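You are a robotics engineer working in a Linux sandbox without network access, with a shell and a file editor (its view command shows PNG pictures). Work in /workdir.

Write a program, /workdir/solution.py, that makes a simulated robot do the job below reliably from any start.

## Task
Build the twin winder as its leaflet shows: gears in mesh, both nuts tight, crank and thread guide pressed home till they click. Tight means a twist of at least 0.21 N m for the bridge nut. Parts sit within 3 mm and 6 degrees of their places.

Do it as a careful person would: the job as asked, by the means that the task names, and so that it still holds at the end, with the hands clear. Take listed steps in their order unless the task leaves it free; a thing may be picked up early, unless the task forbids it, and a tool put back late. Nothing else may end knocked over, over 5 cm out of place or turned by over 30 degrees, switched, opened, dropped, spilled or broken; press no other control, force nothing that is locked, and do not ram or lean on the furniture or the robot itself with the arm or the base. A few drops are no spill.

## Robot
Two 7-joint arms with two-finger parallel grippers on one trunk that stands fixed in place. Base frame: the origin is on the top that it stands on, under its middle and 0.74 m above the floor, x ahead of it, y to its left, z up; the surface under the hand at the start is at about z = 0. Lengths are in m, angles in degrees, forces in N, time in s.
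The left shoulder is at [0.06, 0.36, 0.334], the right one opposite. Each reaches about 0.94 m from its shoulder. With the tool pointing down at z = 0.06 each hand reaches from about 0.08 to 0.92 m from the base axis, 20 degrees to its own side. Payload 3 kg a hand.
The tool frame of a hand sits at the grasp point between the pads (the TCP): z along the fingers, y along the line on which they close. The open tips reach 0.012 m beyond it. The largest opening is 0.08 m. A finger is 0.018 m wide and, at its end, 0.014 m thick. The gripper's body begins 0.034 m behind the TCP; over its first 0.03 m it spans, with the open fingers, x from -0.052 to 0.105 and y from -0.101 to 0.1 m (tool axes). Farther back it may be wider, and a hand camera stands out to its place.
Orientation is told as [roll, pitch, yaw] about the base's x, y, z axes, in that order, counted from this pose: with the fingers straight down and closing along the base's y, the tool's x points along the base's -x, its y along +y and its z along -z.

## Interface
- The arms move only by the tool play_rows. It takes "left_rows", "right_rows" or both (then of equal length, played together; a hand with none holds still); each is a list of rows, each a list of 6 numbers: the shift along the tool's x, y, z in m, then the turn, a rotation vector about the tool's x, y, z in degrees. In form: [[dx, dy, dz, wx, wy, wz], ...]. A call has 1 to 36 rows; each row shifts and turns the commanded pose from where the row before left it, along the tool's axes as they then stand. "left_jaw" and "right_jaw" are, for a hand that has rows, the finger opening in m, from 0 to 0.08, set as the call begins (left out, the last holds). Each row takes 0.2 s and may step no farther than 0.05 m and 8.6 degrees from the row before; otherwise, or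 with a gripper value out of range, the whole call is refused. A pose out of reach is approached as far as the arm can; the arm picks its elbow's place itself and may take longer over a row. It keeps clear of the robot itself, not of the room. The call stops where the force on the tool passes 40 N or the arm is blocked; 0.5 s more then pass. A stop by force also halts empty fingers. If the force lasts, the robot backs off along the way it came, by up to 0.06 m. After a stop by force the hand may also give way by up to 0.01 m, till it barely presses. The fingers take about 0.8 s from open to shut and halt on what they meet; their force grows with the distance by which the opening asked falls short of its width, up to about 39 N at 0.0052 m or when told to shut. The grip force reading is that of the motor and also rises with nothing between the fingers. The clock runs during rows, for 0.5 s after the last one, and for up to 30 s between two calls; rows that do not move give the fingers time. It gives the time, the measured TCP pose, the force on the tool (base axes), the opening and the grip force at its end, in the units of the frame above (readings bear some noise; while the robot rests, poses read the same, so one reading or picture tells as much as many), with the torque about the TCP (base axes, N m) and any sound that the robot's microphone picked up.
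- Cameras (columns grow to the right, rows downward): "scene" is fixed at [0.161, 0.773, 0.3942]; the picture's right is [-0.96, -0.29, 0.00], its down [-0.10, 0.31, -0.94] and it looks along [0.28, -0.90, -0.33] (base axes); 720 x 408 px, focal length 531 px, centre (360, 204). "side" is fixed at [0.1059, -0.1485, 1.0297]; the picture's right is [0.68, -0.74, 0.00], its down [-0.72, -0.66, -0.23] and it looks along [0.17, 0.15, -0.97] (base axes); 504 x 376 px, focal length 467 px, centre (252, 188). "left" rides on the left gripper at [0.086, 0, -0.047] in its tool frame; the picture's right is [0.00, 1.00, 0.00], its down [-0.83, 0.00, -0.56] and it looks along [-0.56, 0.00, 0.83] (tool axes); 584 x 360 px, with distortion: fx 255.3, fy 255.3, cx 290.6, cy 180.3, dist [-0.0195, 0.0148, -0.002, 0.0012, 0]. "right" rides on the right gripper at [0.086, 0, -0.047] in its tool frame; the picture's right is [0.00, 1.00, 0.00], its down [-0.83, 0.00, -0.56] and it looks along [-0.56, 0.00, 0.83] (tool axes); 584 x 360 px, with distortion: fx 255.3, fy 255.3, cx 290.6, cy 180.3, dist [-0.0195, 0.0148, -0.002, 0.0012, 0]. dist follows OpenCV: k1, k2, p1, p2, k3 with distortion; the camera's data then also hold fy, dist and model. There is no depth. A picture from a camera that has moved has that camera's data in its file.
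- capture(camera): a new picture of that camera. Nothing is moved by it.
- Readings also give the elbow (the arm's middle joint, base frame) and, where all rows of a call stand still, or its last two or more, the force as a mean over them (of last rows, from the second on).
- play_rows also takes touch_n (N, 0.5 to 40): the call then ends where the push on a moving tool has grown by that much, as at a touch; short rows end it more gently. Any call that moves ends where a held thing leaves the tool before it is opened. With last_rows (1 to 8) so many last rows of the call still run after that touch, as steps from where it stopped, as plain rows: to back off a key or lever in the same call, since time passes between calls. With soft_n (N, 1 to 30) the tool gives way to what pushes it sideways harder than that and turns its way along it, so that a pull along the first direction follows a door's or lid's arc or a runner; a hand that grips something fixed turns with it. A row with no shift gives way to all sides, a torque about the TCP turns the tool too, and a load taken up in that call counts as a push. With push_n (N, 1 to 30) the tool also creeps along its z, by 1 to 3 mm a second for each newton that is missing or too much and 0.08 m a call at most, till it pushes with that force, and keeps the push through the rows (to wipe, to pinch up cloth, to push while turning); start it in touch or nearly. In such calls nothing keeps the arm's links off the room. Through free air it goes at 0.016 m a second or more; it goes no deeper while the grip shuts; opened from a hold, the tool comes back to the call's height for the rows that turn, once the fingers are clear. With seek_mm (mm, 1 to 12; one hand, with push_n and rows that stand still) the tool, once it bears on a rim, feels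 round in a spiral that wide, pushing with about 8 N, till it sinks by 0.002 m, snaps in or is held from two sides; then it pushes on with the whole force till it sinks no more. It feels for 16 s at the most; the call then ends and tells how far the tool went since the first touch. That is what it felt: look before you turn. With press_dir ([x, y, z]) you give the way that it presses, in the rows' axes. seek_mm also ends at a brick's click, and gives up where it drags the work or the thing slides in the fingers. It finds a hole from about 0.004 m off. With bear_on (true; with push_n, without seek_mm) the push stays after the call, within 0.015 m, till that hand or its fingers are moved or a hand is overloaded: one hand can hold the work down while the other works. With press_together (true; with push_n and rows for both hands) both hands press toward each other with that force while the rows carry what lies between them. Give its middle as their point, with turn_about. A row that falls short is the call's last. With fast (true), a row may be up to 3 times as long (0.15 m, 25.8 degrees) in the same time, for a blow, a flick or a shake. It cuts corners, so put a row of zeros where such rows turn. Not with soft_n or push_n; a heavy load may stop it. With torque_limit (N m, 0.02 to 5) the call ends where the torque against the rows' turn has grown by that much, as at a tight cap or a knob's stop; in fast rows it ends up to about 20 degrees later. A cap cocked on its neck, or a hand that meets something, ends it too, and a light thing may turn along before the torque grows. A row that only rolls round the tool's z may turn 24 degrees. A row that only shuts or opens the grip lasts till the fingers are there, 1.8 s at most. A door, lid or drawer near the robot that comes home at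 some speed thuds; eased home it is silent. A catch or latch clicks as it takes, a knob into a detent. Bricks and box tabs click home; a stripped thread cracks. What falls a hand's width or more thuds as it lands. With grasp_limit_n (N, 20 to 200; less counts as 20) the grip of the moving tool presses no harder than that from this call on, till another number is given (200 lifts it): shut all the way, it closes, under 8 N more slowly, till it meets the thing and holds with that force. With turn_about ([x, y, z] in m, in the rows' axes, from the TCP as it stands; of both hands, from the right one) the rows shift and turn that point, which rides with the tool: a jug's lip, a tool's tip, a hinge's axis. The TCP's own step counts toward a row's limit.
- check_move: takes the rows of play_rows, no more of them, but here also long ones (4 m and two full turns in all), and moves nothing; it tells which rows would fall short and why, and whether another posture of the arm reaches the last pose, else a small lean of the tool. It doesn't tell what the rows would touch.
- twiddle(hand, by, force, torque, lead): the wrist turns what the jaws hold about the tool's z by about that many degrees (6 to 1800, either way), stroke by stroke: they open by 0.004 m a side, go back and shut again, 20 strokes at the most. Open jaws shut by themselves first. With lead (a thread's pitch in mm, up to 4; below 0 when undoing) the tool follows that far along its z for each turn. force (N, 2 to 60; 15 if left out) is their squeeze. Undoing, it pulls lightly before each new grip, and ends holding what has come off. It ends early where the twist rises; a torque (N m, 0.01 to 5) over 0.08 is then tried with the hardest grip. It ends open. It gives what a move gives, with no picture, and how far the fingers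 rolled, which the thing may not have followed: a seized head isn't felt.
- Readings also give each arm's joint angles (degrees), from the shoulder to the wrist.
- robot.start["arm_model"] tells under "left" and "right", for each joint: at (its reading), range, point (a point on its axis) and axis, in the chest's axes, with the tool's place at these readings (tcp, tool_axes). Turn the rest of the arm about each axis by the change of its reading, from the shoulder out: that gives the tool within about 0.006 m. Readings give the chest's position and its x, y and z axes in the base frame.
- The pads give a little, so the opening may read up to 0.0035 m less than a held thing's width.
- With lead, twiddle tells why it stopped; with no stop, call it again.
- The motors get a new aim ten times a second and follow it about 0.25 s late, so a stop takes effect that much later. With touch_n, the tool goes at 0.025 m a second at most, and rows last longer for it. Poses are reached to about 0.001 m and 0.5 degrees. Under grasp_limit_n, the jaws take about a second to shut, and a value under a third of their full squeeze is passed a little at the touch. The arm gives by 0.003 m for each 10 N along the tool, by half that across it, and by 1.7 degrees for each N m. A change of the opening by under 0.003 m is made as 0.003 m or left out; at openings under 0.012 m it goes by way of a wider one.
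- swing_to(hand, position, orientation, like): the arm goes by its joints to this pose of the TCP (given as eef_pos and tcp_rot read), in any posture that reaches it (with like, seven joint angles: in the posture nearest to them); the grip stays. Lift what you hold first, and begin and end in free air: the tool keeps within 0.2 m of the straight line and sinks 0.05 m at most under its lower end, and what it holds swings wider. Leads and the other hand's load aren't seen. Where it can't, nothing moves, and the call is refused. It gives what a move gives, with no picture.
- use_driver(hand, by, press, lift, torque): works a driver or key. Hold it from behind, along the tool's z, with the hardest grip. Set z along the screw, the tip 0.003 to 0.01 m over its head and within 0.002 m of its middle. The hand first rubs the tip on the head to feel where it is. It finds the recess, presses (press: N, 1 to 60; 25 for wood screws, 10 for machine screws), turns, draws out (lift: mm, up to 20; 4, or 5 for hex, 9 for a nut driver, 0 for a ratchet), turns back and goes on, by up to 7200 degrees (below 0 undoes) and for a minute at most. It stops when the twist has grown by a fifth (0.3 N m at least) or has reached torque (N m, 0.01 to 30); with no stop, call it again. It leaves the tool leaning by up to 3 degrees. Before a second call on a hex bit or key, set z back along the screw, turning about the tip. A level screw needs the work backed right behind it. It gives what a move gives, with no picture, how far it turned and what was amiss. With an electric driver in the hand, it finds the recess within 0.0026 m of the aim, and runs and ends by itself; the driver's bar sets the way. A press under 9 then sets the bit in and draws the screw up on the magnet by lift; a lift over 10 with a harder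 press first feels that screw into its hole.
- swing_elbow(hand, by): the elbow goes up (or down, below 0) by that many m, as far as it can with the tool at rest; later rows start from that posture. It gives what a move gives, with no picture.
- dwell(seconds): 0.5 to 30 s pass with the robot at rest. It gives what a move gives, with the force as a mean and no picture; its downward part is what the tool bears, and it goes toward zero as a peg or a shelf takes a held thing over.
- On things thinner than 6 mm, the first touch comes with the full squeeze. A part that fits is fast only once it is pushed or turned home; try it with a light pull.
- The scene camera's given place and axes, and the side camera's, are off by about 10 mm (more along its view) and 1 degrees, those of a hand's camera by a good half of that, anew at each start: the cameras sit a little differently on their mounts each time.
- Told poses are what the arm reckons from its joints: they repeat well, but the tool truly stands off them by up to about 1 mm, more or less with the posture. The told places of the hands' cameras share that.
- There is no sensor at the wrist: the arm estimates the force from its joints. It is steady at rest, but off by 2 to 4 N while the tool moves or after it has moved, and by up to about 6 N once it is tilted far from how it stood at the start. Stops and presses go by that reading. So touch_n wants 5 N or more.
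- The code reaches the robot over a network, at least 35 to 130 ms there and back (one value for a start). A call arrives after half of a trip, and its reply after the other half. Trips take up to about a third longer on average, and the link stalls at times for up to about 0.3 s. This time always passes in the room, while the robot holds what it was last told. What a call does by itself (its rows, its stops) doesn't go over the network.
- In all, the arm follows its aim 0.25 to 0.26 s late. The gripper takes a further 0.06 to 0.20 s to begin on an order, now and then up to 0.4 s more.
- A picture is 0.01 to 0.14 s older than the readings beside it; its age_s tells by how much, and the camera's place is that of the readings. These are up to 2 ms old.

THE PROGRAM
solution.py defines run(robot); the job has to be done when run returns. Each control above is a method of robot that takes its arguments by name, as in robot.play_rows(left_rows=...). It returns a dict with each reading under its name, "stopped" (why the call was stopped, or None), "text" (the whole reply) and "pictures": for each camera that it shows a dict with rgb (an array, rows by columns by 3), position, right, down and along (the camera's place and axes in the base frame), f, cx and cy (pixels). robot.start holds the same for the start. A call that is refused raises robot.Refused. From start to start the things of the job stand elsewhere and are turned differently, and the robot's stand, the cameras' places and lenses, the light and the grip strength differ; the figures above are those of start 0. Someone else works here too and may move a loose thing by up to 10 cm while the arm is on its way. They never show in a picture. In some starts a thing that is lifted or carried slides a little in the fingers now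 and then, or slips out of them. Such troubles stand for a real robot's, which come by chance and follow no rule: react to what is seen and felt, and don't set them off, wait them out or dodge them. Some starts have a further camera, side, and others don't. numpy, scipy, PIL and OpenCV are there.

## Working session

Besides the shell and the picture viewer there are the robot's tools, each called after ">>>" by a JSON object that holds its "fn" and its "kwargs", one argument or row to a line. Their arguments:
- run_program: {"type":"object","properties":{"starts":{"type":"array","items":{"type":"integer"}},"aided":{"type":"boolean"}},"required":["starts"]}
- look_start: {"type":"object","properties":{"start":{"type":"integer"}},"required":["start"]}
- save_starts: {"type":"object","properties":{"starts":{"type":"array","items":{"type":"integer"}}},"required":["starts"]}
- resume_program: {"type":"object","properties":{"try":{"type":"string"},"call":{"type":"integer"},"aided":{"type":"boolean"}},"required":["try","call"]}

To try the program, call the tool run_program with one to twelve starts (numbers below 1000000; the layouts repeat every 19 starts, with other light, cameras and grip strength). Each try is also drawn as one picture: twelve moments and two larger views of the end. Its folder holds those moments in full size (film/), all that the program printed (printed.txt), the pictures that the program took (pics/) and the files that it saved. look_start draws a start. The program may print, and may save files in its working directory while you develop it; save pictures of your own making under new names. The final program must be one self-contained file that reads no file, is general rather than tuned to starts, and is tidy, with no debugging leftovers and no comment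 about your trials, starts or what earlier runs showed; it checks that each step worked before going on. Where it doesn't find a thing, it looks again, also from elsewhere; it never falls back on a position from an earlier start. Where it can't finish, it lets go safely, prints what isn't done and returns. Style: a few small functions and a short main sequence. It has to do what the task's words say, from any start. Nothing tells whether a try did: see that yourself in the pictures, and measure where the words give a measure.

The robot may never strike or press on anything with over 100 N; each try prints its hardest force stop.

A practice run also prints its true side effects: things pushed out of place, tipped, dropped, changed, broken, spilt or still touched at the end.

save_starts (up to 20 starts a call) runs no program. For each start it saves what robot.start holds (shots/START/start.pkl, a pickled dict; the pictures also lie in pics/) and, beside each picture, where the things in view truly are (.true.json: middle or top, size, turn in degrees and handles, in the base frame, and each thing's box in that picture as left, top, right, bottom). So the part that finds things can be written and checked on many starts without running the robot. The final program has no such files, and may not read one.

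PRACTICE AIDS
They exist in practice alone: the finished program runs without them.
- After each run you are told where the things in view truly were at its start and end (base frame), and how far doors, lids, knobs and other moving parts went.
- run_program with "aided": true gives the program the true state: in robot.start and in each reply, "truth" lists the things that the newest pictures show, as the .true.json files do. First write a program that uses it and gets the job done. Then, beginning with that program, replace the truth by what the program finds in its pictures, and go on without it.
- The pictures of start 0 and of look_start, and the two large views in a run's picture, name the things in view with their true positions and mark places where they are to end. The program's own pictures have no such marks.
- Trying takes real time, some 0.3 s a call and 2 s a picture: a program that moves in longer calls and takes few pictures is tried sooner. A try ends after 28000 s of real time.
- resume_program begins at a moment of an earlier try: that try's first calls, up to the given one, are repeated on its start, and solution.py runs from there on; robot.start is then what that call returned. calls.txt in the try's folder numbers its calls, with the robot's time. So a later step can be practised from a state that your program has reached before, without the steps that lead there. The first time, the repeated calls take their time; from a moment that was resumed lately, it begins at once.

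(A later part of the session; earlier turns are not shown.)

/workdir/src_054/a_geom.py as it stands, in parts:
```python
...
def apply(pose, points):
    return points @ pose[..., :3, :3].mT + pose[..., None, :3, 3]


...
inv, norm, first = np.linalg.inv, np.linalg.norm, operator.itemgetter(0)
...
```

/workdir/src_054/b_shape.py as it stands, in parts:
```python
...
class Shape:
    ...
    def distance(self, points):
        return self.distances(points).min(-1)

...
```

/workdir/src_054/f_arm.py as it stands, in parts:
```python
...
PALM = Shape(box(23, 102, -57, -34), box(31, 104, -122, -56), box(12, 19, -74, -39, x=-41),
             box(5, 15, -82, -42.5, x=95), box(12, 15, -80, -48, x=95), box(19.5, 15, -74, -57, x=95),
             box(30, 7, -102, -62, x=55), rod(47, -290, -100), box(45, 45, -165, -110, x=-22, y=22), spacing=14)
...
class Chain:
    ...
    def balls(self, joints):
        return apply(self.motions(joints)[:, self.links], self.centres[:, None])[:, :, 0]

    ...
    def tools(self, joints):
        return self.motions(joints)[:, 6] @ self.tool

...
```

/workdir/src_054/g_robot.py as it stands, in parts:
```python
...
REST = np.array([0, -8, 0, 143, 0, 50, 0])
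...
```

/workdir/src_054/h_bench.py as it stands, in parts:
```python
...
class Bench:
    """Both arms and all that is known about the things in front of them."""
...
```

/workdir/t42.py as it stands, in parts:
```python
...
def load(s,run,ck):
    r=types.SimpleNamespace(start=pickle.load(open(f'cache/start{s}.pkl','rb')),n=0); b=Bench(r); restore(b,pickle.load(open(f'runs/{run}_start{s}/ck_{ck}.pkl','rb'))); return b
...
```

```bash
cd /workdir && sed -n 1,60p solution.py; echo ...; sed -n 590,1060p solution.py
```

```text
"""Builds the twin winder. Lengths are in mm, angles in degrees, poses are 4 x 4 matrices."""
import contextlib
import copy
import functools
import itertools
import operator
from dataclasses import dataclass

import cv2
import numpy as np
from scipy import ndimage
from scipy.spatial.transform import Rotation

# ---------------------------------------------------------------- poses


def shift(x=0.0, y=0.0, z=0.0):
    pose = np.eye(4)
    pose[:3, 3] = x, y, z
    return pose


def turn(x=0.0, y=0.0, z=0.0):
    """The pose of a rotation vector."""
    pose = np.eye(4)
    pose[:3, :3] = cv2.Rodrigues(np.radians([x, y, z]))[0]
    return pose


def rotvec(pose):
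    axis = (pose - pose.mT)[..., [2, 0, 1], [1, 2, 0]]
    angle = np.arctan2(norm(axis, axis=-1), np.linalg.trace(pose[..., :3, :3]) - 1)
    return unit(axis) * np.degrees(angle)[..., None]


def nudge(step):
    return shift(*step[:3]) @ turn(*step[3:])


def apply(pose, points):
    return points @ pose[..., :3, :3].mT + pose[..., None, :3, 3]


def unit(vectors):
    return vectors / (norm(vectors, axis=-1, keepdims=True) + 1e-9)


def tilt_of(pose):
    return np.degrees(np.arccos(np.clip(pose[..., 2, 2], -1, 1)))


def yaw_of(pose):
    return np.degrees(np.arctan2(pose[1, 0], pose[0, 0]))


def wrapped(angle, period=360.0):
    return (angle + period / 2) % period - period / 2


inv, norm, first = np.linalg.inv, np.linalg.norm, operator.itemgetter(0)
...
    def solve(self, targets, joints, rounds, relax=0.0):
        """Joint angles for the tool poses and whether they reach. `relax` eases them away from their ends."""
        for i in range(rounds):
            moves = self.motions(joints)
            tool = moves[:, 6] @ self.tool
            miss = np.c_[(targets - tool)[:, :3, 3] / 300, np.radians(rotvec(targets[:, :3, :3] @ tool[:, :3, :3].mT))]
            axes = (moves[..., :3, :3] @ self.axes[..., None])[..., 0]
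            levers = tool[:, None, :3, 3] - apply(moves, self.points[:, None])[:, :, 0]
            slopes = np.concatenate([np.cross(axes, levers) / 300, axes], -1)
            ease = np.exp((self.range[:, 0] - joints) / 12) - np.exp((joints - self.range[:, 1]) / 12)
            free = np.clip(self.margin(joints) / 25, 0.02, 1)[..., None] ** 2
            ease = (ease - joints * [0, 0, 0.002, 0, 0, 0, 0])[..., None] * relax * (i < rounds - 5)
            jacobian = np.swapaxes(slopes, 1, 2)
            push = np.linalg.solve(jacobian @ (free * slopes) + 0.0003 * np.eye(6), miss[..., None] - jacobian @ ease)
            step = np.degrees((ease + free * slopes @ push)[..., 0])
            joints = np.clip(joints + step / np.maximum(1, abs(step).max(1, keepdims=True) / 30),
                             self.range[:, 0] + 2, self.range[:, 1] - 2)
        return joints, norm(miss, axis=1) < 0.004

    def seeds(self, targets):
        """A spread of postures that face the targets, as starting points for solve."""
        postures = np.array([[0, 10, 0, 130, 0, 40, 0], [0, 20, 0, 110, 70, 50, 0], [0, 20, 0, 110, -70, 50, 0],
                             *([0, lean, a, 155, b, 55, 0] for a in (-70, 70)
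                               for lean, b in ((45, -1.2 * a), (-45, 1.2 * a)))], float)
        joints = np.tile(postures, (len(targets), 1))
        targets = np.repeat(targets, len(postures), 0)

        def bearing(poses):
            return np.degrees(np.arctan2(*(poses[:, 1::-1, 3] - self.points[0, 1::-1]).T))

        joints[:, 0] = wrapped((bearing(targets) - bearing(self.motions(joints)[:, 6] @ self.tool)) * self.axes[0, 2])
        rest = inv(self.motions(joints)[:, 6] @ self.tool) @ targets
        roll = np.degrees(np.arctan2(rest[:, 1, 0] - rest[:, 0, 1], rest[:, 0, 0] + rest[:, 1, 1]))
        middle = self.range[6].mean()
        joints[:, 6] = middle + wrapped(roll * (self.axes[6] @ self.tool[:3, 2]) - middle)
        return np.clip(joints, *self.range.T).reshape(-1, len(postures), 7)

    def tools(self, joints):
        return self.motions(joints)[:, 6] @ self.tool

    def stages(self, start, end):
        """Postures between two, so close together that the tool goes nearly straight from one to the next."""
        way = self.tools(np.linspace(start, end, 13))[:, :3, 3]
        bulge = way - np.linspace(way[0], way[-1], 13)
        count = int(max(norm(bulge, axis=1).max() / 140, -bulge[:, 2].min() / 35) ** 0.5)
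        return np.linspace(start, end, count + 2)[1:]

    def own_room(self, joints, furniture):
        """The least gap: from links to furniture, from wrist and hand to upper arm, from elbow to midline."""
        balls = self.balls(joints)
        gaps = [shape.distance(apply(inv(pose), balls[:, 7:])) - self.radii[7:] for shape, pose in furniture]
        gaps.append((norm(balls[:, 11:, None] - balls[:, None, :6], axis=-1) - self.radii[:6]).min(2) - self.radii[11:])
        gaps.append(PALM.distance(apply(inv(self.tools(joints)), balls[:, :6])) - self.radii[:6])
        gaps.append(balls[:, 7:9, 1] * np.sign(self.foot[1, 3]) - 55)
        return np.hstack(gaps).min(1)

    def shared_room(self, joints, other, other_joints):
        """The least gap between this arm and the other one, but for that between the two hands."""
        mine, theirs = self.balls(joints), other.balls(other_joints)
        gaps = [(norm(mine[:, :, None] - theirs[:, None], axis=-1) - self.radii).min(2),
                PALM.distance(apply(inv(self.tools(joints)), theirs)),
                PALM.distance(apply(inv(other.tools(other_joints)), mine))]
        return (np.min(gaps, 0) - self.radii).min(1) - 14

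# ---------------------------------------------------------------- driving one arm

REST = np.array([0, -8, 0, 143, 0, 50, 0])
# Bends of shoulder, elbow and wrist that hold the hand high over the table.
RAISED = ((-14, 129, 65), (12, 103, 65), (-30, 148, 55), (-25, 105, 75))


class Setback(Exception):
    """A step did not work out as planned."""


class Arm:
    """An arm's readings and moves. `aim` is the pose last commanded, `load` the part in its fingers."""

    def __init__(self, robot, side):
        self.robot, self.side = robot, side
        self.mount_error, self.told_error, self.heard = np.eye(4), np.eye(4), ""
        self.palette = self.load = self.in_hand = self.grasp = self.other = None
        self.knocks = 0
        chest = shift(*np.multiply(robot.start["chest position"], 1000))
        chest[:3, :3] = Rotation.from_matrix(np.transpose(robot.start["chest axes"])).as_matrix()
        self.chain = Chain(robot.start["arm_model"][side], chest)
        self.outward = np.sign(self.chain.foot[1, 3])
        self.read(robot.start)

    def read(self, reply, aim=None):
        """Takes in a call's readings, and tells whether the call ran to its end."""
        self.reply, self.joints = reply, np.array(reply[f"{self.side}_joint angles"])
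        self.gap = reply[f"{self.side}_finger_gap"] * 1000
        self.tool = shift(*np.multiply(reply[f"{self.side}_eef_pos"], 1000))
        self.tool[:3, :3] = Rotation.from_euler("xyz", reply[f"{self.side}_tcp_rot"], degrees=True).as_matrix()
        self.tool = self.told_error @ self.tool @ FLIP
        self.heard += str(reply.get("heard", ""))
        ended = not reply["stopped"] and "out of reach" not in reply["text"]
        self.aim = aim if ended and aim is not None else self.tool
        return ended

    def stopped_by(self, *causes):
        return any(cause in str(self.reply["stopped"]) for cause in causes)

    def lag(self):
        """What to add to an aim to make up for how far the tool falls short of it."""
        return self.aim @ inv(self.tool)

    def turned(self, angle):
        """The tool's pose after a turn about the load's axis."""
        return self.tool @ self.in_hand @ turn(z=angle) @ inv(self.in_hand)

    def hand(self):
        return hand_at(self.tool, self.gap)

    def parked(self):
        return self.tool[1, 3] * self.outward > 480 and abs(self.joints - REST)[1:].max() < 10

    def rest(self, work=np.eye(4)):
        """A posture out of the other arm's way. Where that works near this shoulder, it faces right away."""
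        x, y = (self.chain.foot - work)[:2, 3]
        if np.hypot(x, y) > 280 and self.parked():
            return self.joints
        bearing = 70 if np.hypot(x, y) > 280 else np.clip(np.degrees(np.arctan2(y * self.outward, x)) % 360, 70, 158)
        return np.r_[bearing * self.outward * round(self.chain.axes[0, 2]), REST[1:]]

    def move(self, *targets, step=11.0, jaw=None, wait=0, **options):
        """Goes from pose to pose, by at most `step` a row, then waits so many rows. Tells whether it arrived."""
        rows = []
        for start, end in itertools.pairwise([self.aim, *targets]):
            way = inv(start) @ end
            count = int(max(norm(way[:3, 3]) / step, norm(rotvec(way)) / min(8, 2 * step))) + 1
            spin = rotvec(way) / count
            rows += [[*(turn(*-i * spin)[:3, :3] @ way[:3, 3] / count / 1000), *spin] for i in range(count)]
        rows = np.r_[rows, np.zeros((wait, 6))].tolist()
        if jaw is not None:
            options[f"{self.side}_jaw"] = float(np.clip(jaw, 0, 80)) / 1000
        if "push_n" in options:
            options["press_dir"] = (-self.aim[2, :3]).tolist()
        for at in range(0, len(rows), 36):
            reply = self.robot.play_rows(**{f"{self.side}_rows": rows[at:at + 36]}, **options)
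            if not self.read(reply, None if "push_n" in options else targets[-1]):
                return False
        return True

    def swing(self, joints):
        """Goes to the posture by the joints, or else by rows along the same way. Tells whether it arrived."""
        tools = self.chain.tools(np.linspace(self.joints, joints, 13))
        angles = Rotation.from_matrix((tools[-1] @ FLIP)[:3, :3]).as_euler("xyz", degrees=True)
        try:
            reply = self.robot.swing_to(hand=self.side, position=(tools[-1, :3, 3] / 1000).tolist(),
                                        orientation=angles.tolist(), like=joints.tolist())
            self.read(reply, self.told_error @ tools[-1])
        except self.robot.Refused:
            self.move(*self.told_error @ tools[1:])
        if self.stopped_by("force", "blocked"):
            self.knocks += 1
            raise Setback(f"the {self.side} arm met something on its way")
        return norm((self.tool - tools[-1])[:3] * [50, 50, 50, 1]) < 8

    def view(self):
        view = View(self.robot.capture(camera=self.side)["pictures"][self.side], self)
        view.screens.append((fingers(round(self.gap)), self.tool))
        return view

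# ---------------------------------------------------------------- the bench: what stands where, and how to get about


class Bench:
    """Both arms and all that is known about the things in front of them."""

    def __init__(self, robot):
        self.robot, self.arms = robot, [Arm(robot, side) for side in SIDES]
        self.arms[0].other, self.arms[1].other = self.arms[::-1]
        self.plate, self.parts = None, [Part(*step) for step in STEPS]

    def clicked(self):
        return any(sound in arm.heard for sound in ("click", "snap") for arm in self.arms)

    def furniture(self):
        room = [(TABLE, np.eye(4)), (BEYOND, shift(y=1150)), (BEYOND, shift(y=-1150)), *self.tall_things()]
        return room if self.plate is None else [*room, (CLOTH, self.plate), (CORNER, self.plate)]

    def tall_things(self):
        body = [(TRUNK, np.eye(4)), *((FOOT, arm.chain.foot) for arm in self.arms)]
        return body if self.plate is None else [*body, (LEAFLET, self.plate @ LEAFLET_POSE)]

    def things(self, *but):
        kit = [] if self.plate is None else [(shape, self.plate) for shape in (MAT, HOLDERS, PLATE)]
        return kit + [(part.shape, part.pose) for part in self.parts if part.pose is not None and part not in but]

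    def around(self, point, radius, *but):
        """What stands on the table or the mat within that radius of the point."""
        return [(shape, pose) for shape, pose in self.things(*but)[1:] + self.tall_things()
                if shape.distance(apply(inv(pose), point[None]))[0] < radius]

    def ground(self, points):
        """The height of the table, the mat or a holder under each point."""
        x, y, _ = np.moveaxis(apply(inv(self.plate), points), -1, 0)
        return np.max([high[2] * ((x > low[0]) & (x < high[0]) & (y > low[1]) & (y < high[1]))
                       for shape in (MAT, HOLDERS) for low, high in zip(shape.low, shape.high)], 0)

    def room(self, arm, joints, other_joints):
        return np.minimum(arm.chain.own_room(joints, self.furniture()),
                          arm.chain.shared_room(joints, arm.other.chain, np.atleast_2d(other_joints)))

    def postures(self, arm, paths, other_joints):
        """For each path of tool poses: how awkward it is at best, and the posture at its start."""
        seeds = arm.chain.seeds(paths[:, -1])
        chosen, costs = [seeds.reshape(-1, 7)], []
        for poses in np.repeat(paths, seeds.shape[1], 0).swapaxes(0, 1)[::-1]:
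            joints, reached = arm.chain.solve(poses, chosen[-1], *((9, 0) if costs else (22, 0.15)))
            room = self.room(arm, joints, other_joints)
            strain = (10 / arm.chain.margin(joints).min(1)) ** 2 + (10 / np.maximum(room, 1)) ** 2
            costs.append(np.where(reached & (room > 2), strain + abs(joints[:, [2, 4]]).sum(1) / 100, np.inf))
            chosen.append(joints)
        costs = np.max(costs, 0).reshape(seeds.shape[:2])
        best = np.arange(len(paths)), costs.argmin(1)
        return costs[best], chosen[-1].reshape(seeds.shape)[best]

    def gaps(self, arm, joints):
        """How much room the arm and its load have to spare in each of the postures."""
        tools = arm.chain.tools(joints)
        moving = hand_at(tools, arm.gap) + ([(arm.load.shape, tools @ arm.in_hand)] if arm.load else [])
        standing = [*self.furniture(), (TABLE, shift(z=80)), *self.things(arm.load), *arm.other.hand()]
        return np.minimum(self.room(arm, joints, arm.other.joints), clearance(moving, standing) - 5)

    def is_free(self, arm, start, end, slack=0.0):
        """Whether the arm has room all the way between two postures, once it has left a tight start."""
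        count = 10 + int(abs(end - start).max() / 5)
        gaps = self.gaps(arm, np.linspace(start, end, count, endpoint=False))
        return (gaps + slack > np.minimum(0, gaps[0] - 2 + np.arange(count))).all()

    def routes(self, arm, goal):
        """The free ways to a posture: straight or by raised ones, and else by scattered ones over the table."""
        straight = np.linspace(arm.joints, goal, 5)
        tools = arm.chain.tools(straight)
        tools[:, 2, 3] = 330
        raised = [[joints[0] + joints[2], lean, 0, elbow, 0, wrist, joints[6]] for lean, elbow, wrist in RAISED
                  for joints in (*straight[::2], straight[2] * (np.arange(7) == 6))]
        yield from self.routes_by(arm, np.r_[arm.chain.solve(tools, straight, 6)[0], raised], goal)
        scattered = np.random.default_rng(0).normal(np.tile(straight[::2], (200, 1)), 25)
        scattered = np.clip(scattered, *(arm.chain.range + [8, -8]).T)
        tools = arm.chain.tools(scattered)
        over_table = (tools[:, 0, 3] > -100) & (tools[:, 2, 3] < 520) & (tilt_of(tools) > 80)
        yield from self.routes_by(arm, scattered[over_table], goal)

    def routes_by(self, arm, postures, goal):
        """The free ways to a posture by up to two of these, the shortest first."""
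        stops = np.vstack([arm.joints, postures[self.gaps(arm, postures) > 3], goal])
        is_free = functools.cache(lambda start, end: self.is_free(arm, stops[start], stops[end]))
        routes = [[0, *by, -1] for count in range(3) for by in itertools.permutations(range(1, len(stops) - 1), count)]
        for route in sorted(routes, key=lambda route: (norm(np.diff(stops[route], axis=0), axis=1) + 50).sum()):
            if all(is_free(*leg) for leg in sorted(itertools.pairwise(route), key=min)):
                yield np.vstack([arm.chain.stages(*leg) for leg in itertools.pairwise(stops[route])])

    def follow(self, arm, route):
        """Tells whether the arm got to the route's end. It may stray into other postures, so each leg is checked."""
        return all(self.is_free(arm, arm.joints, stop, slack=3) and arm.swing(stop) for stop in route)

    def travel(self, arm, joints):
        for choice in (1, 1, 2, 4):
            routes = list(itertools.islice(self.routes(arm, joints), choice))
            if abs(joints - arm.joints).max() < 1 or routes and self.follow(arm, routes[-1]):
                return
        raise Setback(f"the {arm.side} arm found no way")

    def park(self, arm, work=np.eye(4)):
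        """Clears the arm away from the place of work, after the other one if that stands in its way."""
        if next(self.routes(arm, arm.rest(work)), None) is None:
            self.travel(arm.other, arm.other.rest())
        self.travel(arm, arm.rest(work))

    def send(self, arm, joints, work):
        self.park(arm.other, work)
        self.travel(arm, joints)

    def view(self, arm):
        view = arm.view()
        view.screens += self.tall_things() + arm.other.hand()
        return view

    def look(self, arm, point, distance, bearing, slant=34):
        """A view of the point, as nearly as can be towards that bearing and at that slant from straight down."""
        offsets = np.array(list(itertools.product(range(-180, 180, 20), (0, -15, 15), (0, 40, 100))))
        tools = np.array([shift(*point) @ turn(z=bearing + yaw) @ turn(y=34 - slant + pitch) @ FLIP
                          @ shift(*-CAMERA_AT - (distance + more) * CAMERA_ALONG) for yaw, pitch, more in offsets])
        standing = [*self.furniture(), (TABLE, shift(z=PARTS_TOP)), *arm.other.hand()]
        free = clearance(hand_at(tools, arm.gap), standing, 20) >= 20
        costs, joints = self.postures(arm, tools[:, None], arm.other.joints)
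        costs = np.where(free, costs + norm(offsets / [40, 20, 60], axis=1), np.inf)
        if costs.min() == np.inf:
            raise Setback(f"the {arm.side} arm cannot look there")
        self.travel(arm, joints[costs.argmin()])
        return self.view(arm)

# ---------------------------------------------------------------- finding the plate and the parts


def blue_patch(view):
    """The mask of the largest blue area."""
    red, _, blue = cv2.split(view.log)
    blueness = blue - red - np.median(blue - red)
    mask = ndimage.binary_opening(blueness > 0.6 * np.percentile(blueness, 99), iterations=2)
    labels, _ = ndimage.label(mask)
    return ndimage.binary_fill_holes(labels == np.bincount(labels[mask], minlength=2)[1:].argmax() + 1)


def rough_plate(view):
    """Where the blue patch puts the plate, or None if it has not the plate's size."""
    points = view.on_level(np.argwhere(blue_patch(view).T), PLATE_TOP)
    centre, sides, angle = cv2.minAreaRect(points[:, :2].astype(np.float32))
    if np.allclose(sorted(sides), (120, 240), atol=40):
        return shift(*centre) @ turn(z=wrapped(angle + 90 * (sides[0] > sides[1]), 180))
    return None


def find_plate(bench):
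    for (x, y), arm in itertools.product(((330, 0), (330, 200), (500, 0), (500, 200)), bench.arms):
        bench.park(arm.other)
        bench.plate = rough_plate(bench.look(arm, (x, y * arm.outward, 0), 450, -60 * arm.outward))
        if bench.plate is not None:
            return
    raise Setback("the base plate is not to be seen")


def mat_colour(views, plate):
    points = np.array([(x, y, MAT_TOP) for x in range(-135, 150, 20) for y in range(-340, 350, 20)])
    points = apply(plate, points[HOLDERS.distance(points) > 15])
    colours = [sample(view.log, view.project(points)[None])[0][view.shows(points)] for view in views]
    return np.median(np.vstack(colours), 0)


def calibrate(bench, arm):
    """Learns from views of the plate how the arm's camera sits on its mount and how it shows colours."""
    def plate_as_seen(x, view):
        return view.told @ inv(view.told @ nudge(x[:6])) @ level @ nudge(x[6:])

    looks = ((-170, 250, 34), (-140, 230, 10), (-110, 330, 58), (-80, 240, 34), (-50, 230, 8), (-10, 320, 55),
             (25, 230, 12), (70, 250, 34))
    views = [bench.look(arm, bench.plate[:3, 3], distance, bearing * arm.outward, slant)
             for bearing, distance, slant in looks]
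    level = shift(*bench.plate[:2, 3]) @ turn(z=yaw_of(bench.plate))
    patches = [view.blurred(np.dstack(3 * [blue_patch(view)]).astype(np.float32))
               for view in views if view.pose[2, 2] > -0.92]
    spread = [5, 5, 15, 0.7, 0.7, 0.7, 20, 20, 1.5, 0.05, 0.05, 3]
    found = fit(PLATE, patches, plate_as_seen, spread, [40, 30, 20, 12, 8])
    found = fit(PLATE, views, plate_as_seen, spread, [10, 8, 6, 5, 4, 3, 3, 2, 2, 2], start=found)
    seen = level @ nudge(found[6:])
    if arm.other.palette is None:
        bench.plate = shift(*seen[:2, 3]) @ turn(z=yaw_of(seen))
    arm.mount_error, arm.told_error = nudge(found[:6]), shift(*(bench.plate - seen)[:3, 3])
    arm.palette = palette_for(mat_colour(views, bench.plate))
    arm.read(arm.reply)
    for view in views:
        view.correct(arm)
    return views


def tour(bench, arm):
    """Views of the table from all round, as far as this arm gives them."""
    views = []
    for x, y, bearing in ((-130, -100, -150), (-170, -250, -130), (60, -250, -70), (100, 0, -30), (110, 250, 10),
                          (20, 330, 90), (-60, 400, 170), (-150, 200, -170), (-60, 170, -100)):
        point = (bench.plate[0, 3] + x, bench.plate[1, 3] / 2 + y * arm.outward - 30, 0)
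        with contextlib.suppress(Setback):
            views.append(bench.look(arm, point, 310, bearing * arm.outward))
    return views


def middle_of(shape, pose):
    return apply(pose, shape.middle[None])[0]


def refit(shape, pose, views, reaches, screens):
    pivot = shift(*middle_of(shape, pose))
    spread = [4, 4, 0.3, 0.1, 0.1, 10] if tilt_of(pose) % 179 < 1.1 else [4, 4, 3, 15, 15, 15]
    found = fit(shape, views, lambda x, _: pivot @ nudge(x) @ inv(pivot) @ pose, spread, reaches, screens)
    return pivot @ nudge(found) @ inv(pivot) @ pose


def settle(shape, pose, views, screens):
    """A resting part's pose, refined on the pictures' edges, after its likeness."""
    if others := [pose @ turn(z=angle) for angle in shape.near_misses]:
        pose = max(pose, *others, key=lambda other: likeness(shape, other, views[:3], screens))
    pose = refit(shape, pose, views, [3, 2.5, 2, 1.5], screens)
    return likeness(shape, pose, views, screens), pose


def shake_down(shape, pose, views, screens, tries):
    """The best pose that the part settles to from this one and from some near it."""
    random, blurred = np.random.default_rng(0), [view.blurred() for view in views]
    best = settle(shape, pose, views, screens)
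    for shake in random.normal(0, [2, 2, 1, 12, 12, 20], (tries, 6)) * (np.arange(tries) > 0)[:, None]:
        pivot = shift(*apply(best[1], shape.centre)[0])
        pose = refit(shape.toothless, pivot @ nudge(shake) @ inv(pivot) @ best[1], blurred, [10, 8, 6, 4], screens)
        best = max(best, settle(shape, pose, views, screens), key=first)
        if not 0.35 < best[0] < 0.7:
            break
    return best


def turns_at(shape, tilt):
    """Sets of ways in which the shape may lie at this tilt, each set going once round the vertical."""
    yaws = range(0, 360 if tilt % 180 or shape.period > 90 else 1, 15 if shape.size < 100 else 4)
    rolls = range(0, 360 if tilt % 180 and shape.period > 90 else 1, 90)
    return [np.array([turn(z=yaw) @ turn(y=tilt) @ turn(z=roll) for yaw in yaws]) for roll in rolls]


def upturned(shape, pose, cloud):
    """The poses, none or one, in which a round part would rest with its wheel there but its ends swapped."""
    pose = pose @ shift(*shape.centre[0]) @ FLIP @ shift(*-shape.centre[0])
    rise = cloud.rise(apply(pose, shape.rims[:, :3]))
    return [shift(z=rise) @ pose] if abs(rise) < 6 and shape.period < 360 and not shape.reversible else []


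def sightings(bench, shape, cloud, views, tilts):
    """For each lump of its paint that nothing known explains: how well the shape fits there, and its pose."""
    for place in cloud.lumps(shape.paints[0], min(shape.radius[0], 25)):
        close, known = closest_views(views, place, 6), bench.around(place, 70)
        astray = MAT.distance(apply(inv(bench.plate), place[None]))[0] > 160 or place[2] > 72
        if astray or len(close) < 2 or bench.around(place, 2):
            continue
        guesses = [cloud.best_pose(shape, place, turns) for tilt in tilts for turns in turns_at(shape, tilt)]
        found = []
        for _, pose in sorted((guess for guess in guesses if guess[0] > 0.22), key=first)[-4:]:
            offsets = 1.5 * flat_grid(4 + int(min(shape.radius[0], 30) / 3.5))
            offsets[:, 2] = cloud.rise(apply(pose, shape.rims[:, :3]) + offsets[:, None])
            smooth = close if shape.toothless is shape else map(View.blurred, close)
            pose = best_shift(shape.toothless, pose, smooth, offsets, known)
            found += [shake_down(shape, start, close, known, 1 + 7 * any(tilts))
                      for start in (pose, *upturned(shape, pose, cloud))]
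        if found:
            yield max(found, key=first)


def is_vacant(bench, shape, pose):
    return clearance([(shape, pose[None])], bench.things()[3:])[0] > -3 and not bench.around(middle_of(shape, pose), 0)


def recognise(bench, views):
    """Finds the parts whose poses are not known: those that stand upright first, as most do."""
    cloud, found = PaintCloud(views, bench.ground), []
    for tilts, least in (([0], 0.6), ([25, 45, 70, 90, 105, 120, 145, 180], 0.48)):
        for shape in dict.fromkeys(part.shape for part in bench.parts if part.pose is None):
            found += [(*sighting, shape) for sighting in sightings(bench, shape, cloud, views, tilts)]
        for score, pose, shape in sorted(found, key=first, reverse=True):
            missing = [part for part in bench.parts if part.pose is None and part.shape is shape]
            if missing and score > least and is_vacant(bench, shape, pose):
                missing[0].pose = pose
    return found


def survey(bench):
    find_plate(bench)
    views = []
    for arm in bench.arms:
        bench.park(arm.other)
        views += calibrate(bench, arm) + tour(bench, arm)
    bar = next(part for part in bench.parts if part.kind == "bar")
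    sleepers = bench.plate @ shift(125, 0, 19)
    score, pose = settle(bar.shape, sleepers, closest_views(views, sleepers[:3, 3], 6), [])
    bar.pose = pose if score > 0.6 else None
    recognise(bench, views)
    return views


def follow_mat(bench, views):
    """If the views show the plate elsewhere, takes it that the mat has moved there with all that stands on it."""
    views = closest_views(views, bench.plate[:3, 3], 6)
    plate = best_shift(PLATE, bench.plate, map(View.blurred, views), 4 * flat_grid(26))
```

```bash
cd /workdir && sed -n 60,260p solution.py; echo ...; sed -n 500,590p solution.py
```

```text
inv, norm, first = np.linalg.inv, np.linalg.norm, operator.itemgetter(0)
FLIP = turn(y=180)

# ---------------------------------------------------------------- shapes

# Each paint's log lightness, redness and yellowness against the mat, and how much these vary.
PAINTS = {"black": (-1.0, 0, -0.09, 0.27, 0.06, 0.08), "brass": (-0.5, 0.17, 0.6, 0.4, 0.08, 0.2),
          "grey": (-0.15, -0.01, -0.11, 0.33, 0.045, 0.05), "green": (-0.8, -0.42, 0.01, 0.35, 0.14, 0.09),
          "orange": (-0.5, 0.47, 0.5, 0.4, 0.11, 0.19), "red": (-0.85, 0.68, 0.23, 0.35, 0.19, 0.08),
          "wood": (-0.2, 0.12, 0.24, 0.25, 0.06, 0.06), "mat": (-0.03, 0.005, 0.01, 0.2, 0.035, 0.045),
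          "shade": (-0.6, 0.05, 0.05, 0.35, 0.05, 0.06), "table": (-0.68, 0.2, 0.11, 0.25, 0.07, 0.08),
          "grain": (-0.65, 0.3, 0.26, 0.2, 0.06, 0.07), "blue": (-0.4, -0.3, -0.45, 0.3, 0.1, 0.12),
          "cloth": (-0.4, -0.1, 0.12, 0.35, 0.05, 0.08)}
PART_PAINTS = 7


@dataclass
class Solid:
    """An upright box, or the cylinder inside it, with the outlines that its top and foot show."""
    low: tuple
    high: tuple
    radius: float
    paint: str
    outlines: list
    holes: tuple = ()
    smooth: bool = False


def ring(x, y, radius, count=24):
    angles = np.arange(count) * 2 * np.pi / count
    return np.c_[x + radius * np.cos(angles), y + radius * np.sin(angles)]


def rod(radius, foot, top, paint="grey", x=0, y=0, bore=0):
    return Solid((x - radius, y - radius, foot), (x + radius, y + radius, top), radius, paint,
                 [ring(x, y, radius, 12 if radius < 5 else 24)], ((x, y, bore),) if bore else (), True)


def box(half_x, half_y, foot, top, paint="grey", x=0, y=0, holes=()):
    corners = np.array([[-1, -1], [1, -1], [1, 1], [-1, 1]]) * [half_x, half_y] + [x, y]
    return Solid((*corners[0], foot), (*corners[2], top), 1e4, paint, [corners], holes)


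def wheel(teeth, foot, top, paint):
    """A spur wheel of module 2 with a tooth on its x axis."""
    tooth = np.array([teeth - 2.6 - 1.9j, teeth + 1.4 - 0.5j, teeth + 1.4 + 0.5j, teeth - 2.6 + 1.9j])
    outline = np.outer(np.exp(2j * np.pi * np.arange(teeth) / teeth), tooth).ravel()
    return Solid((-teeth, -teeth, foot), (teeth, teeth, top), teeth - 0.5, paint,
                 [np.c_[outline.real, outline.imag]])


def edge_samples(outline, spacing):
    """Points along a closed outline, with their outward normals."""
    samples = []
    for start, end in zip(outline, np.roll(outline, -1, axis=0)):
        count = max(1, round(norm(end - start) / spacing))
        along = unit(end - start)
        samples += [(*(start + (end - start) * (i + 0.5) / count), along[1], -along[0]) for i in range(count)]
    return samples


class Shape:
    """A union of solids, the most striking one first.

    It looks the same after a turn by `period` about its axis (0: after any), and upside down if `reversible`.
    After the turns `near_misses` it looks nearly the same.
    """

    def __init__(self, *solids, spacing=3.0, period=0, reversible=False, near_misses=(), toothless=None):
        self.period, self.reversible, self.near_misses = period, reversible, near_misses
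        self.toothless = toothless or self
        self.low = np.array([s.low for s in solids], float)
        self.high = np.array([s.high for s in solids], float)
        self.radius = np.array([s.radius for s in solids], float)
        self.paints = np.array([list(PAINTS).index(s.paint) for s in solids])
        self.centre = (self.low + self.high) / 2
        self.middle = (self.low.min(0) + self.high.max(0)) / 2
        self.half = self.high.max(0) - self.middle
        self.size = norm(self.half)
        rims, flanks, skin = [], [], []
        for index, solid in enumerate(solids):
            foot, top = solid.low[2], solid.high[2]
            levels = np.linspace(foot, top, 2 * max(1, round((top - foot) / spacing * 1.5)) + 1)[1::2]
            around = edge_samples(solid.outlines[0], spacing)
            bores = [s for hole in solid.holes for s in edge_samples(ring(*hole, 16)[::-1], 9)]
            for z, up in ((foot, -1), (top, 1)):
                rims += [(x, y, z, nx, ny, 0, 0, 0, up) for x, y, nx, ny in around + bores]
                skin += [(x - 2 * nx, y - 2 * ny, z, 0, 0, up, index) for x, y, nx, ny in around[1::2]]
            skin += [(x, y, z, nx, ny, 0, index) for x, y, nx, ny in around[1::2] for z in levels[::2]]
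            if solid.smooth:
                flanks += [(*self.centre[index, :2], z, side * solid.radius) for z in levels for side in (-1, 1)]
        self.rims, self.flanks, self.skin = np.array(rims), np.reshape(flanks, (-1, 4)), np.array(skin)
        self.rims = self.rims[self.distance(self.rims[:, :3]) > -1.9]
        self.points = np.float32(np.insert(np.r_[self.rims[:, :3], self.skin[:, :3], self.centre].T, 3, 1, 0))

    def distance(self, points):
        return self.distances(points).min(-1)

    def distances(self, points):
        x, y, z = (abs(points[..., i, None] - self.centre[:, i]) for i in range(3))
        half_x, half_y, half_z = (self.high - self.centre).T
        side, cap = np.maximum(np.maximum(x - half_x, y - half_y), np.sqrt(x * x + y * y) - self.radius), z - half_z
        return np.where((side > 0) & (cap > 0), np.sqrt(side * side + cap * cap), np.maximum(side, cap))

    def hides(self, points, eye, skin=0.25):
        """Which points the eye cannot see for this shape."""
        rays = (eye - points + 1e-7)[:, None]
        ends = (self.low + skin - points[:, None]) / rays, (self.high - skin - points[:, None]) / rays
        offset, flat = points[:, None, :2] - self.centre[:, :2], rays[..., :2]
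        square = (flat ** 2).sum(-1)
        nearest = -(offset * flat).sum(-1) / square
        half = np.sqrt(np.maximum(nearest ** 2 - ((offset ** 2).sum(-1) - (self.radius - skin) ** 2) / square, 0))
        enter = np.maximum(np.minimum(*ends).max(-1), np.maximum(nearest - half, 0))
        leave = np.minimum(np.maximum(*ends).min(-1), np.minimum(nearest + half, 1))
        return (leave > enter).any(1)

    def contour(self, eye):
        """The edge points that the eye sees, and their tangents."""
        points, side, cap = np.split(self.rims, 3, axis=1)
        faces = np.any([((eye - points) * normal).sum(1) > 0 for normal in (side, cap)], 0)
        points, tangents = points[faces], np.cross(cap, side)[faces]
        towards = (eye - self.flanks[:, :3]) * [1, 1, 0]
        radius = self.flanks[:, 3:]
        lean = np.clip(radius / (norm(towards, axis=1, keepdims=True) + 1e-6), -1, 1)
        out = unit(towards) * lean + np.cross([0, 0, 1], unit(towards)) * np.sqrt(1 - lean ** 2)
        points = np.r_[points, self.flanks[:, :3] + out * radius]
        tangents = np.r_[tangents, np.tile([0, 0, 1], (len(out), 1))]
        seen = ~self.hides(points, eye)
        return points[seen], tangents[seen]

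    def surface(self, eye, up):
        """The surface points that face both the eye and the light from above, and their paints."""
        normals = self.skin[:, 3:6]
        skin = self.skin[((unit(eye - self.skin[:, :3]) * normals).sum(1) > 0.3) & (normals @ up > 0.3)]
        skin = skin[~self.hides(skin[:, :3], eye)]
        return skin[:, :3], self.paints[skin[:, 6].astype(int)]

# ---------------------------------------------------------------- the kit, in the frame of its base plate

COLOURS = ("red", "green")
MAT_TOP, PLATE_TOP, PARTS_TOP = 9.0, 25.0, 100.0
GEAR_ROW, REEL_ROW = -22, 38
GEAR_YS, POST_YS, REEL_YS, GUIDE_Y = (-50, -20, 10, 52), (100, -100), (10, -50), 75

PLATE = Shape(box(60, 120, PLATE_TOP - 0.6, PLATE_TOP,
                  holes=[*((GEAR_ROW, y, 8.5) for y in GEAR_YS), (REEL_ROW, GUIDE_Y, 5.3)]),
              *(rod(4, PLATE_TOP, PLATE_TOP + 51, x=GEAR_ROW, y=y) for y in POST_YS),
              *(rod(2.9, PLATE_TOP, PLATE_TOP + 41, x=REEL_ROW, y=y) for y in REEL_YS), spacing=4)
MAT = Shape(box(155, 360, 0, MAT_TOP, x=4), spacing=40)
HOLDERS = Shape(box(121, 16, MAT_TOP, 25, x=-2.5, y=245), box(18, 16.5, MAT_TOP, 25, x=50, y=-255),
                box(60, 120, MAT_TOP, PLATE_TOP - 1), *(box(25.5, 5, MAT_TOP, 19, x=125, y=y) for y in (-75, 75)),
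                *(box(68.5, 12, MAT_TOP, 17.5, y=y) for y in (-105, 105)), box(12, 128.5, MAT_TOP, 17.5), spacing=8)
TABLE = Shape(box(1000, 1000, -100, 0), spacing=2000)
# The arms keep out of what lies past the table's ends and over its far right corner.
BEYOND, CORNER = Shape(box(1000, 200, 0, 1000), spacing=2000), Shape(box(200, 300, 0, 260, x=580, y=-630), spacing=60)
LEAFLET, LEAFLET_POSE = Shape(box(60, 207, 0, 305, x=60), spacing=20), shift(172) @ turn(y=30)
CLOTH = Shape(box(140, 130, 0, 80, x=20, y=550), spacing=100)


def gear(teeth, paint, shoulder, top):
    axle = [rod(7.5, 22, 36, paint), rod(4, 0.3, shoulder), *[rod(2.8, shoulder, top - 0.5)] * (top > shoulder + 1)]
    return Shape(wheel(teeth, 14, 22, paint), *axle, period=360 / teeth, near_misses=np.divide((-90, 90, 180), teeth),
                 toothless=Shape(rod(teeth, 14, 22, paint), *axle))


def reel(paint):
    return Shape(rod(14.9, 4, 44, paint), rod(15.5, 0, 4, "wood", bore=3.6), rod(15.5, 44, 48, "wood", bore=3.6),
                 reversible=True)


SHAPES = {
    "bush": Shape(rod(7.8, 0.2, 17.8, "brass", bore=4.4), reversible=True),
    "big gear": gear(30, "grey", 70, 80),
    "spindle gear": gear(12, "black", 49, 65),
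    "idler gear": gear(18, "orange", 49.5, 50),
    "spacer": Shape(rod(9, 0, 32, bore=4.4), reversible=True),
    "bar": Shape(box(16, 114, 0, 8, holes=[*((0, y, 5) for y in GEAR_YS), *((0, y, 4.5) for y in POST_YS)]),
                 period=360, near_misses=[180]),
    "nut": Shape(rod(14.7, 5, 14, "brass", bore=4), rod(8, 0, 5, "brass", bore=4)),
    "guide": Shape(rod(9, 43, 52), rod(9, 35, 39), rod(5, 0, 43)),
    "red reel": reel("red"),
    "green reel": reel("green"),
    "red bobbin": Shape(rod(12.5, 0, 13, "red", bore=3.3), reversible=True),
    "green bobbin": Shape(rod(12.5, 0, 13, "green", bore=3.3), reversible=True),
    "crank": Shape(rod(7.3, 8, 27, "red", x=30), rod(5.5, 4, 8, "red", x=30), rod(10, 0, 11, bore=3),
                   box(14.5, 6.8, 0, 4, x=21), period=360),
}
# The leaflet's order, with the place of each part's foot.
STEPS = [*(("bush", shift(GEAR_ROW, y, 15)) for y in GEAR_YS),
         *((f"{kind} gear", shift(GEAR_ROW, y, 19))
           for kind, y in zip(("spindle", "idler", "spindle", "big"), GEAR_YS)),
         *(("spacer", shift(GEAR_ROW, y, PLATE_TOP)) for y in POST_YS),
         ("bar", shift(GEAR_ROW, 0, 57)),
         *(("nut", shift(GEAR_ROW, y, 65)) for y in POST_YS),
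         ("guide", shift(REEL_ROW, GUIDE_Y, 16)),
         *((f"{colour} reel", shift(REEL_ROW, y, PLATE_TOP)) for colour, y in zip(COLOURS, REEL_YS)),
         *((f"{colour} bobbin", shift(GEAR_ROW, y, 68)) for colour, y in zip(COLOURS, REEL_YS)),
         ("crank", shift(GEAR_ROW, GEAR_YS[-1], 90) @ turn(z=-90))]


@dataclass
...
        if len(points):
            pixels = view.project(apply(pose, points) + offsets[:, None])
            across, along = (((sample(view.log, pixels + step) - sample(view.log, pixels - step)) ** 2).sum(-1)
                             for step in (normals, normals[:, ::-1] * [1, -1]))
            scores += (across / (across + 4 * along + 0.1 ** 2)).sum(1)
    return shift(*offsets[np.argmax(scores - 1e-3 * norm(offsets, axis=1))]) @ pose

# ---------------------------------------------------------------- the robot's body

SIDES = ("left", "right")
CAMERA_AT, CAMERA_ALONG = np.array([86.0, 0, -47]), np.array([-0.562, 0, 0.827])
PALM = Shape(box(23, 102, -57, -34), box(31, 104, -122, -56), box(12, 19, -74, -39, x=-41),
             box(5, 15, -82, -42.5, x=95), box(12, 15, -80, -48, x=95), box(19.5, 15, -74, -57, x=95),
             box(30, 7, -102, -62, x=55), rod(47, -290, -100), box(45, 45, -165, -110, x=-22, y=22), spacing=14)
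# The trunk and an arm's foot, with the margins that the robot keeps from them. No arm reaches across behind the trunk.
TRUNK = Shape(rod(52, 0, 80), box(102, 32, 76, 108, x=-25), rod(36, 80, 800), box(250, 20, 100, 800, x=-250),
              spacing=20)
FOOT = Shape(rod(102, 0, 162), box(80, 102, 0, 120, x=-80), rod(85, 162, 260), spacing=20)


@functools.cache
def fingers(opening):
    return Shape(*(box(half_x, (outer - inner) / 2, foot, top, y=side * (opening + inner + outer) / 2)
                   for side in (-1, 1) for half_x, inner, outer, foot, top in
                   ((9, 0, 14.5, -6.5, 12), (10, 8, 20, -15, -6.5), (10.5, 12, 27, -36, -15))), spacing=5)


def hand_at(tool, opening):
    return [(PALM, tool), (fingers(round(opening)), tool)]


def clearance(moving, standing, limit=12.0):
    """The least gap between (shape, poses) pairs and (shape, pose) pairs, for each of the poses."""
    least = np.full(len(moving[0][1]), limit)
    for shape, poses in moving:
        inverses = inv(poses)
        for other, pose in standing:
            small, large = (shape, other) if shape.size < other.size else (other, shape)
            ways = inv(pose) @ poses if shape.size < other.size else inverses @ pose
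            apart = large.distance(apply(ways, small.middle[None]))[:, 0] - small.size
            near = np.flatnonzero((least > -3) & (apart < limit))
            if len(near):
                points = (np.float32(ways[near, :3]).reshape(-1, 4) @ small.points).reshape(len(near), 3, -1)
                x, y, z = (abs(points[:, i] - float(large.middle[i])) < float(large.half[i]) + limit for i in range(3))
                index, at = np.nonzero(x & y & z)
                np.minimum.at(least, near[index], large.distance(points[index, :, at]))
    return least


class Chain:
    """One arm's kinematics, with balls for its links. Joint angles come in batches."""

    def __init__(self, model, chest):
        self.at, self.range = np.array(model["at"]), np.array(model["range"])
        self.points = apply(chest, np.multiply(model["point"], 1000))
        self.axes = unit(np.array(model["axis"]) @ chest[:3, :3].T)
        self.cross = np.cross(self.axes[:, None], -np.eye(3))
        self.tool = shift(*np.multiply(model["tcp"], 1000))
        self.tool[:3, :3] = Rotation.from_matrix(np.transpose(model["tool_axes"])).as_matrix()
        self.tool = chest @ self.tool
        shoulder, _, upper, elbow, wrist = self.points[:5]
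        forearm = self.axes[4] * ((elbow - wrist) @ self.axes[4])
        outward = self.axes[5] * np.sign(np.cross(self.tool[:3, 3] - wrist, self.tool[:3, 2]) @ self.axes[5])
        balls = [*((0, shoulder + k * self.axes[1], 68) for k in (-70, 0, 70)), (0, shoulder - [0, 0, 100], 75),
                 *((2, shoulder + k * (upper - shoulder), 68) for k in (0.35, 0.6, 0.85)),
                 *((2, elbow + k * self.axes[3], 62) for k in (-55, 55)),
                 *((4, wrist + k * forearm, 60) for k in (0.85, 0.65)),
                 *((4, wrist + k * forearm + out * outward, 50)
                   for k, out in ((0.45, 35), (0.22, 75), (0, 80), (0, 0))),
                 *((6, self.tool[:3, 3] - back * self.tool[:3, 2], 52) for back in (245, 170))]
        self.links, self.centres, self.radii = map(np.array, zip(*balls))
        self.foot = shift(*shoulder[:2])

    def motions(self, joints):
        """How each link has moved from where the model shows it."""
        angles = np.radians(joints - self.at)[..., None, None]
        moves = np.zeros((*joints.shape, 4, 4))
        moves[..., :3, :3] = np.eye(3) + np.sin(angles) * self.cross + (1 - np.cos(angles)) * (self.cross @ self.cross)
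        moves[..., :3, 3] = self.points - (moves[..., :3, :3] @ self.points[..., None])[..., 0]
        moves[..., 3, 3] = 1
        for i in range(1, 7):
            moves[:, i] = moves[:, i - 1] @ moves[:, i]
        return moves

    def balls(self, joints):
        return apply(self.motions(joints)[:, self.links], self.centres[:, None])[:, :, 0]

    def margin(self, joints):
        return np.minimum(joints - self.range[:, 0], self.range[:, 1] - joints)

    def solve(self, targets, joints, rounds, relax=0.0):
```

>>> {"fn": "save_starts", "kwargs": {
  "starts": [128,129,130,131,132,133,134,135,136,137,138,139]
}}

```text
shots/128: start.pkl, pics/000_scene.true.json, pics/000_right.true.json, pics/000_left.true.json, pics/000_side.true.json
shots/129: start.pkl, pics/000_scene.true.json, pics/000_right.true.json, pics/000_left.true.json, pics/000_side.true.json
shots/130: start.pkl, pics/000_scene.true.json, pics/000_right.true.json, pics/000_left.true.json, pics/000_side.true.json
shots/131: start.pkl, pics/000_scene.true.json, pics/000_right.true.json, pics/000_left.true.json, pics/000_side.true.json
shots/132: start.pkl, pics/000_scene.true.json, pics/000_right.true.json, pics/000_left.true.json, pics/000_side.true.json
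shots/133: start.pkl, pics/000_scene.true.json, pics/000_right.true.json, pics/000_left.true.json, pics/000_side.true.json
shots/134: start.pkl, pics/000_scene.true.json, pics/000_right.true.json, pics/000_left.true.json, pics/000_side.true.json
shots/135: start.pkl, pics/000_scene.true.json, pics/000_right.true.json, pics/000_left.true.json, pics/000_side.true.json
shots/136: start.pkl, pics/000_scene.true.json, pics/000_right.true.json, pics/000_left.true.json, pics/000_side.true.json
shots/137: start.pkl, pics/000_scene.true.json, pics/000_right.true.json, pics/000_left.true.json, pics/000_side.true.json
shots/138: start.pkl, pics/000_scene.true.json, pics/000_right.true.json, pics/000_left.true.json, pics/000_side.true.json
shots/139: start.pkl, pics/000_scene.true.json, pics/000_right.true.json, pics/000_left.true.json, pics/000_side.true.json
```

```bash
cd /workdir && cat > camgap.py <<'E'
import pickle, sys, numpy as np, importlib
S=importlib.import_module(sys.argv[1] if len(sys.argv)>1 else 'solution')
np.set_printoptions(precision=0,suppress=True,linewidth=220)
class R: pass
for s in [*range(19),*range(128,140)]:
    r=R(); r.start=pickle.load(open(f'shots/{s}/start.pkl','rb'))
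    b=S.Bench(r)
    for name,p in r.start['pictures'].items():
        if name in S.SIDES: continue
        c=np.array(p['position'])*1000
        out=[]
        for arm in b.arms:
            J=np.array([np.r_[be*arm.outward*round(arm.chain.axes[0,2]),S.REST[1:]] for be in (0,30,50,70,90,110,130,158)]+[arm.joints])
            g=np.minimum((np.linalg.norm(arm.chain.balls(J)-c,axis=-1)-arm.chain.radii).min(1), S.PALM.distance(S.apply(S.inv(arm.chain.tools(J)),c[None]))[:,0])
            out.append(g)
        print(s,s%19,name,c,np.min(out,0))
print(arm.chain.tools(J)[:,:3,3])
E
python3 camgap.py
```

```text
0 0 scene [161. 773. 394.] [295. 194.  70.   3.  39. 136. 240. 293. 292.]
0 0 side [ 106. -148. 1030.] [341. 352. 363. 374. 385. 387. 377. 361. 342.]
1 1 scene [541. 734. 502.] [270. 117. 137. 269. 403. 492. 496. 507. 392.]
1 1 side [  38.  -79. 1072.] [413. 429. 442. 454. 461. 449. 436. 419. 406.]
2 2 scene [320. 862. 353.] [395. 201.  56.  50. 156. 312. 418. 428. 430.]
2 2 side [   6.  -50. 1068.] [429. 448. 462. 475. 475. 462. 448. 430. 418.]
3 3 scene [ 686. 1101.  510.] [660. 412. 461. 410. 553. 755. 850. 823. 689.]
3 3 side [  78.   53. 1088.] [437. 452. 465. 478. 490. 483. 470. 451. 443.]
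4 4 scene [ 654. -861.  338.] [397. 249. 250. 282. 489. 615. 638. 647. 514.]
4 4 side [   3.   -7. 1034.] [427. 448. 464. 471. 471. 465. 449. 429. 440.]
5 5 scene [569. 612. 444.] [172.  66. 158. 301. 412. 442. 444. 461. 424.]
5 5 side [  49.  -89. 1063.] [399. 415. 428. 440. 449. 437. 425. 408. 391.]
6 6 scene [326. 811. 433.] [335. 148.  47.  65. 180. 308. 393. 397. 398.]
6 6 side [ -96.   68. 1038.] [426. 448. 460. 460. 451. 436. 422. 407. 418.]
7 7 scene [539. 773. 504.] [306. 151. 144. 259. 403. 505. 519. 528. 327.]
7 7 side [ -31.   52. 1049.] [421. 441. 456. 463. 461. 446. 432. 415. 420.]
8 8 scene [597. 814. 468.] [361. 190. 191. 277. 448. 564. 579. 588. 364.]
8 8 side [ -446. -1742.  1387.] [1547. 1526. 1518. 1378. 1319. 1298. 1321. 1452. 1569.]
9 9 scene [ 770. 1075.  392.] [614. 455. 486. 402. 610. 809. 872. 825. 775.]
9 9 side [  70. -169. 1079.] [381. 392. 401. 410. 419. 413. 404. 391. 380.]
10 10 scene [ 152. -894.  398.] [409. 314. 175.  73.  27. 171. 288. 410. 408.]
10 10 side [ -74.   99. 1001.] [373. 395. 408. 408. 399. 384. 370. 354. 349.]
11 11 scene [547. 770. 396.] [304. 109. 109. 220. 385. 494. 502. 511. 483.]
11 11 side [  23.  -80. 1104.] [443. 459. 471. 483. 486. 474. 462. 446. 440.]
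12 12 scene [734. 674. 497.] [266. 239. 266. 448. 585. 626. 626. 645. 330.]
12 12 side [  37.    1. 1060.] [445. 464. 479. 494. 494. 489. 474. 454. 434.]
13 13 scene [619. 776. 489.] [339. 196. 188. 315. 474. 575. 578. 589. 377.]
13 13 side [ -48.   69. 1119.] [476. 494. 507. 518. 507. 494. 481. 467. 519.]
14 14 scene [486. 741. 523.] [266. 105.  85. 226. 361. 452. 468. 476. 372.]
14 14 side [  73. -134. 1075.] [388. 401. 411. 422. 432. 426. 415. 400. 367.]
15 15 scene [529. 746. 489.] [275. 121. 127. 250. 388. 483. 491. 500. 391.]
15 15 side [  23.  -17. 1023.] [409. 429. 445. 456. 455. 451. 435. 415. 399.]
16 16 scene [518. 742. 319.] [278.  76.  83. 196. 354. 457. 459. 468. 469.]
16 16 side [ -24. -105. 1067.] [409. 427. 439. 451. 441. 429. 417. 402. 397.]
17 17 scene [421. 836. 511.] [352. 197.  92. 161. 303. 425. 491. 492. 352.]
17 17 side [  25.   56. 1067.] [422. 439. 453. 466. 471. 458. 444. 426. 419.]
18 18 scene [435. 670. 483.] [183.  31.  39. 192. 296. 370. 375. 384. 332.]
18 18 side [  79. -892.  666.] [416. 403. 318. 192. 152. 213. 286. 407. 422.]
128 14 scene [769. 600. 527.] [235. 255. 343. 511. 625. 637. 642. 656. 321.]
128 14 side [   6.   33. 1054.] [427. 446. 461. 473. 473. 462. 447. 428. 400.]
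129 15 scene [-92.  -1. 878.] [358. 387. 382. 381. 383. 381. 362. 339. 365.]
129 15 side [ 154.   20. 1048.] [424. 438. 452. 467. 481. 480. 475. 454. 404.]
130 16 scene [216. 809. 365.] [343. 194.  66. -26.  54. 196. 304. 338. 339.]
130 16 side [ -21.  -65. 1081.] [438. 457. 470. 483. 476. 463. 450. 434. 424.]
131 17 scene [613. 757. 478.] [319. 177. 177. 311. 465. 561. 560. 571. 316.]
131 17 side [  60.  -31. 1041.] [410. 428. 443. 458. 461. 458. 443. 423. 400.]
132 18 scene [607. 636. 447.] [201. 107. 172. 329. 449. 487. 488. 505. 361.]
132 18 side [  14.  -99. 1030.] [372. 389. 403. 415. 415. 403. 389. 373. 360.]
133 0 scene [112. 774. 453.] [300. 219.  98.  -8.  20. 127. 219. 302. 300.]
133 0 side [  54.  -57. 1051.] [405. 422. 435. 449. 456. 448. 434. 415. 404.]
134 1 scene [859. 938. 599.] [548. 489. 485. 528. 741. 863. 875. 897. 703.]
134 1 side [ -49.  -97. 1038.] [395. 415. 429. 435. 426. 412. 398. 383. 424.]
135 2 scene [ 292. -906.  361.] [442. 254.  89.  76. 128. 292. 417. 456. 461.]
135 2 side [   5.  -84. 1041.] [390. 408. 422. 434. 433. 420. 406. 389. 425.]
136 3 scene [ 586. 1049.  567.] [591. 334. 362. 356. 483. 662. 748. 748. 726.]
136 3 side [ 111.  -31. 1027.] [398. 414. 428. 444. 452. 452. 442. 420. 409.]
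137 4 scene [ 715. -845.  320.] [381. 297. 280. 346. 551. 676. 678. 689. 510.]
137 4 side [ -58.   18. 1028.] [431. 454. 470. 469. 470. 456. 440. 421. 444.]
138 5 scene [ 541. 1013.  370.] [539. 258. 291. 260. 379. 572. 676. 676. 674.]
138 5 side [  48.  109. 1014.] [347. 363. 376. 389. 398. 386. 373. 355. 370.]
139 6 scene [ 299. -956.  393.] [492. 296. 138. 123. 145. 319. 443. 507. 509.]
139 6 side [ -35.  -47. 1075.] [446. 466. 480. 488. 484. 470. 456. 439. 459.]
[[ 497. -360.  231.]
 [ 439. -578.  231.]
 [ 341. -695.  231.]
 [ 210. -771.  231.]
 [  60. -797.  231.]
 [ -89. -771.  231.]
 [-221. -695.  231.]
 [-345. -524.  231.]
 [ 601. -229.  315.]]
```

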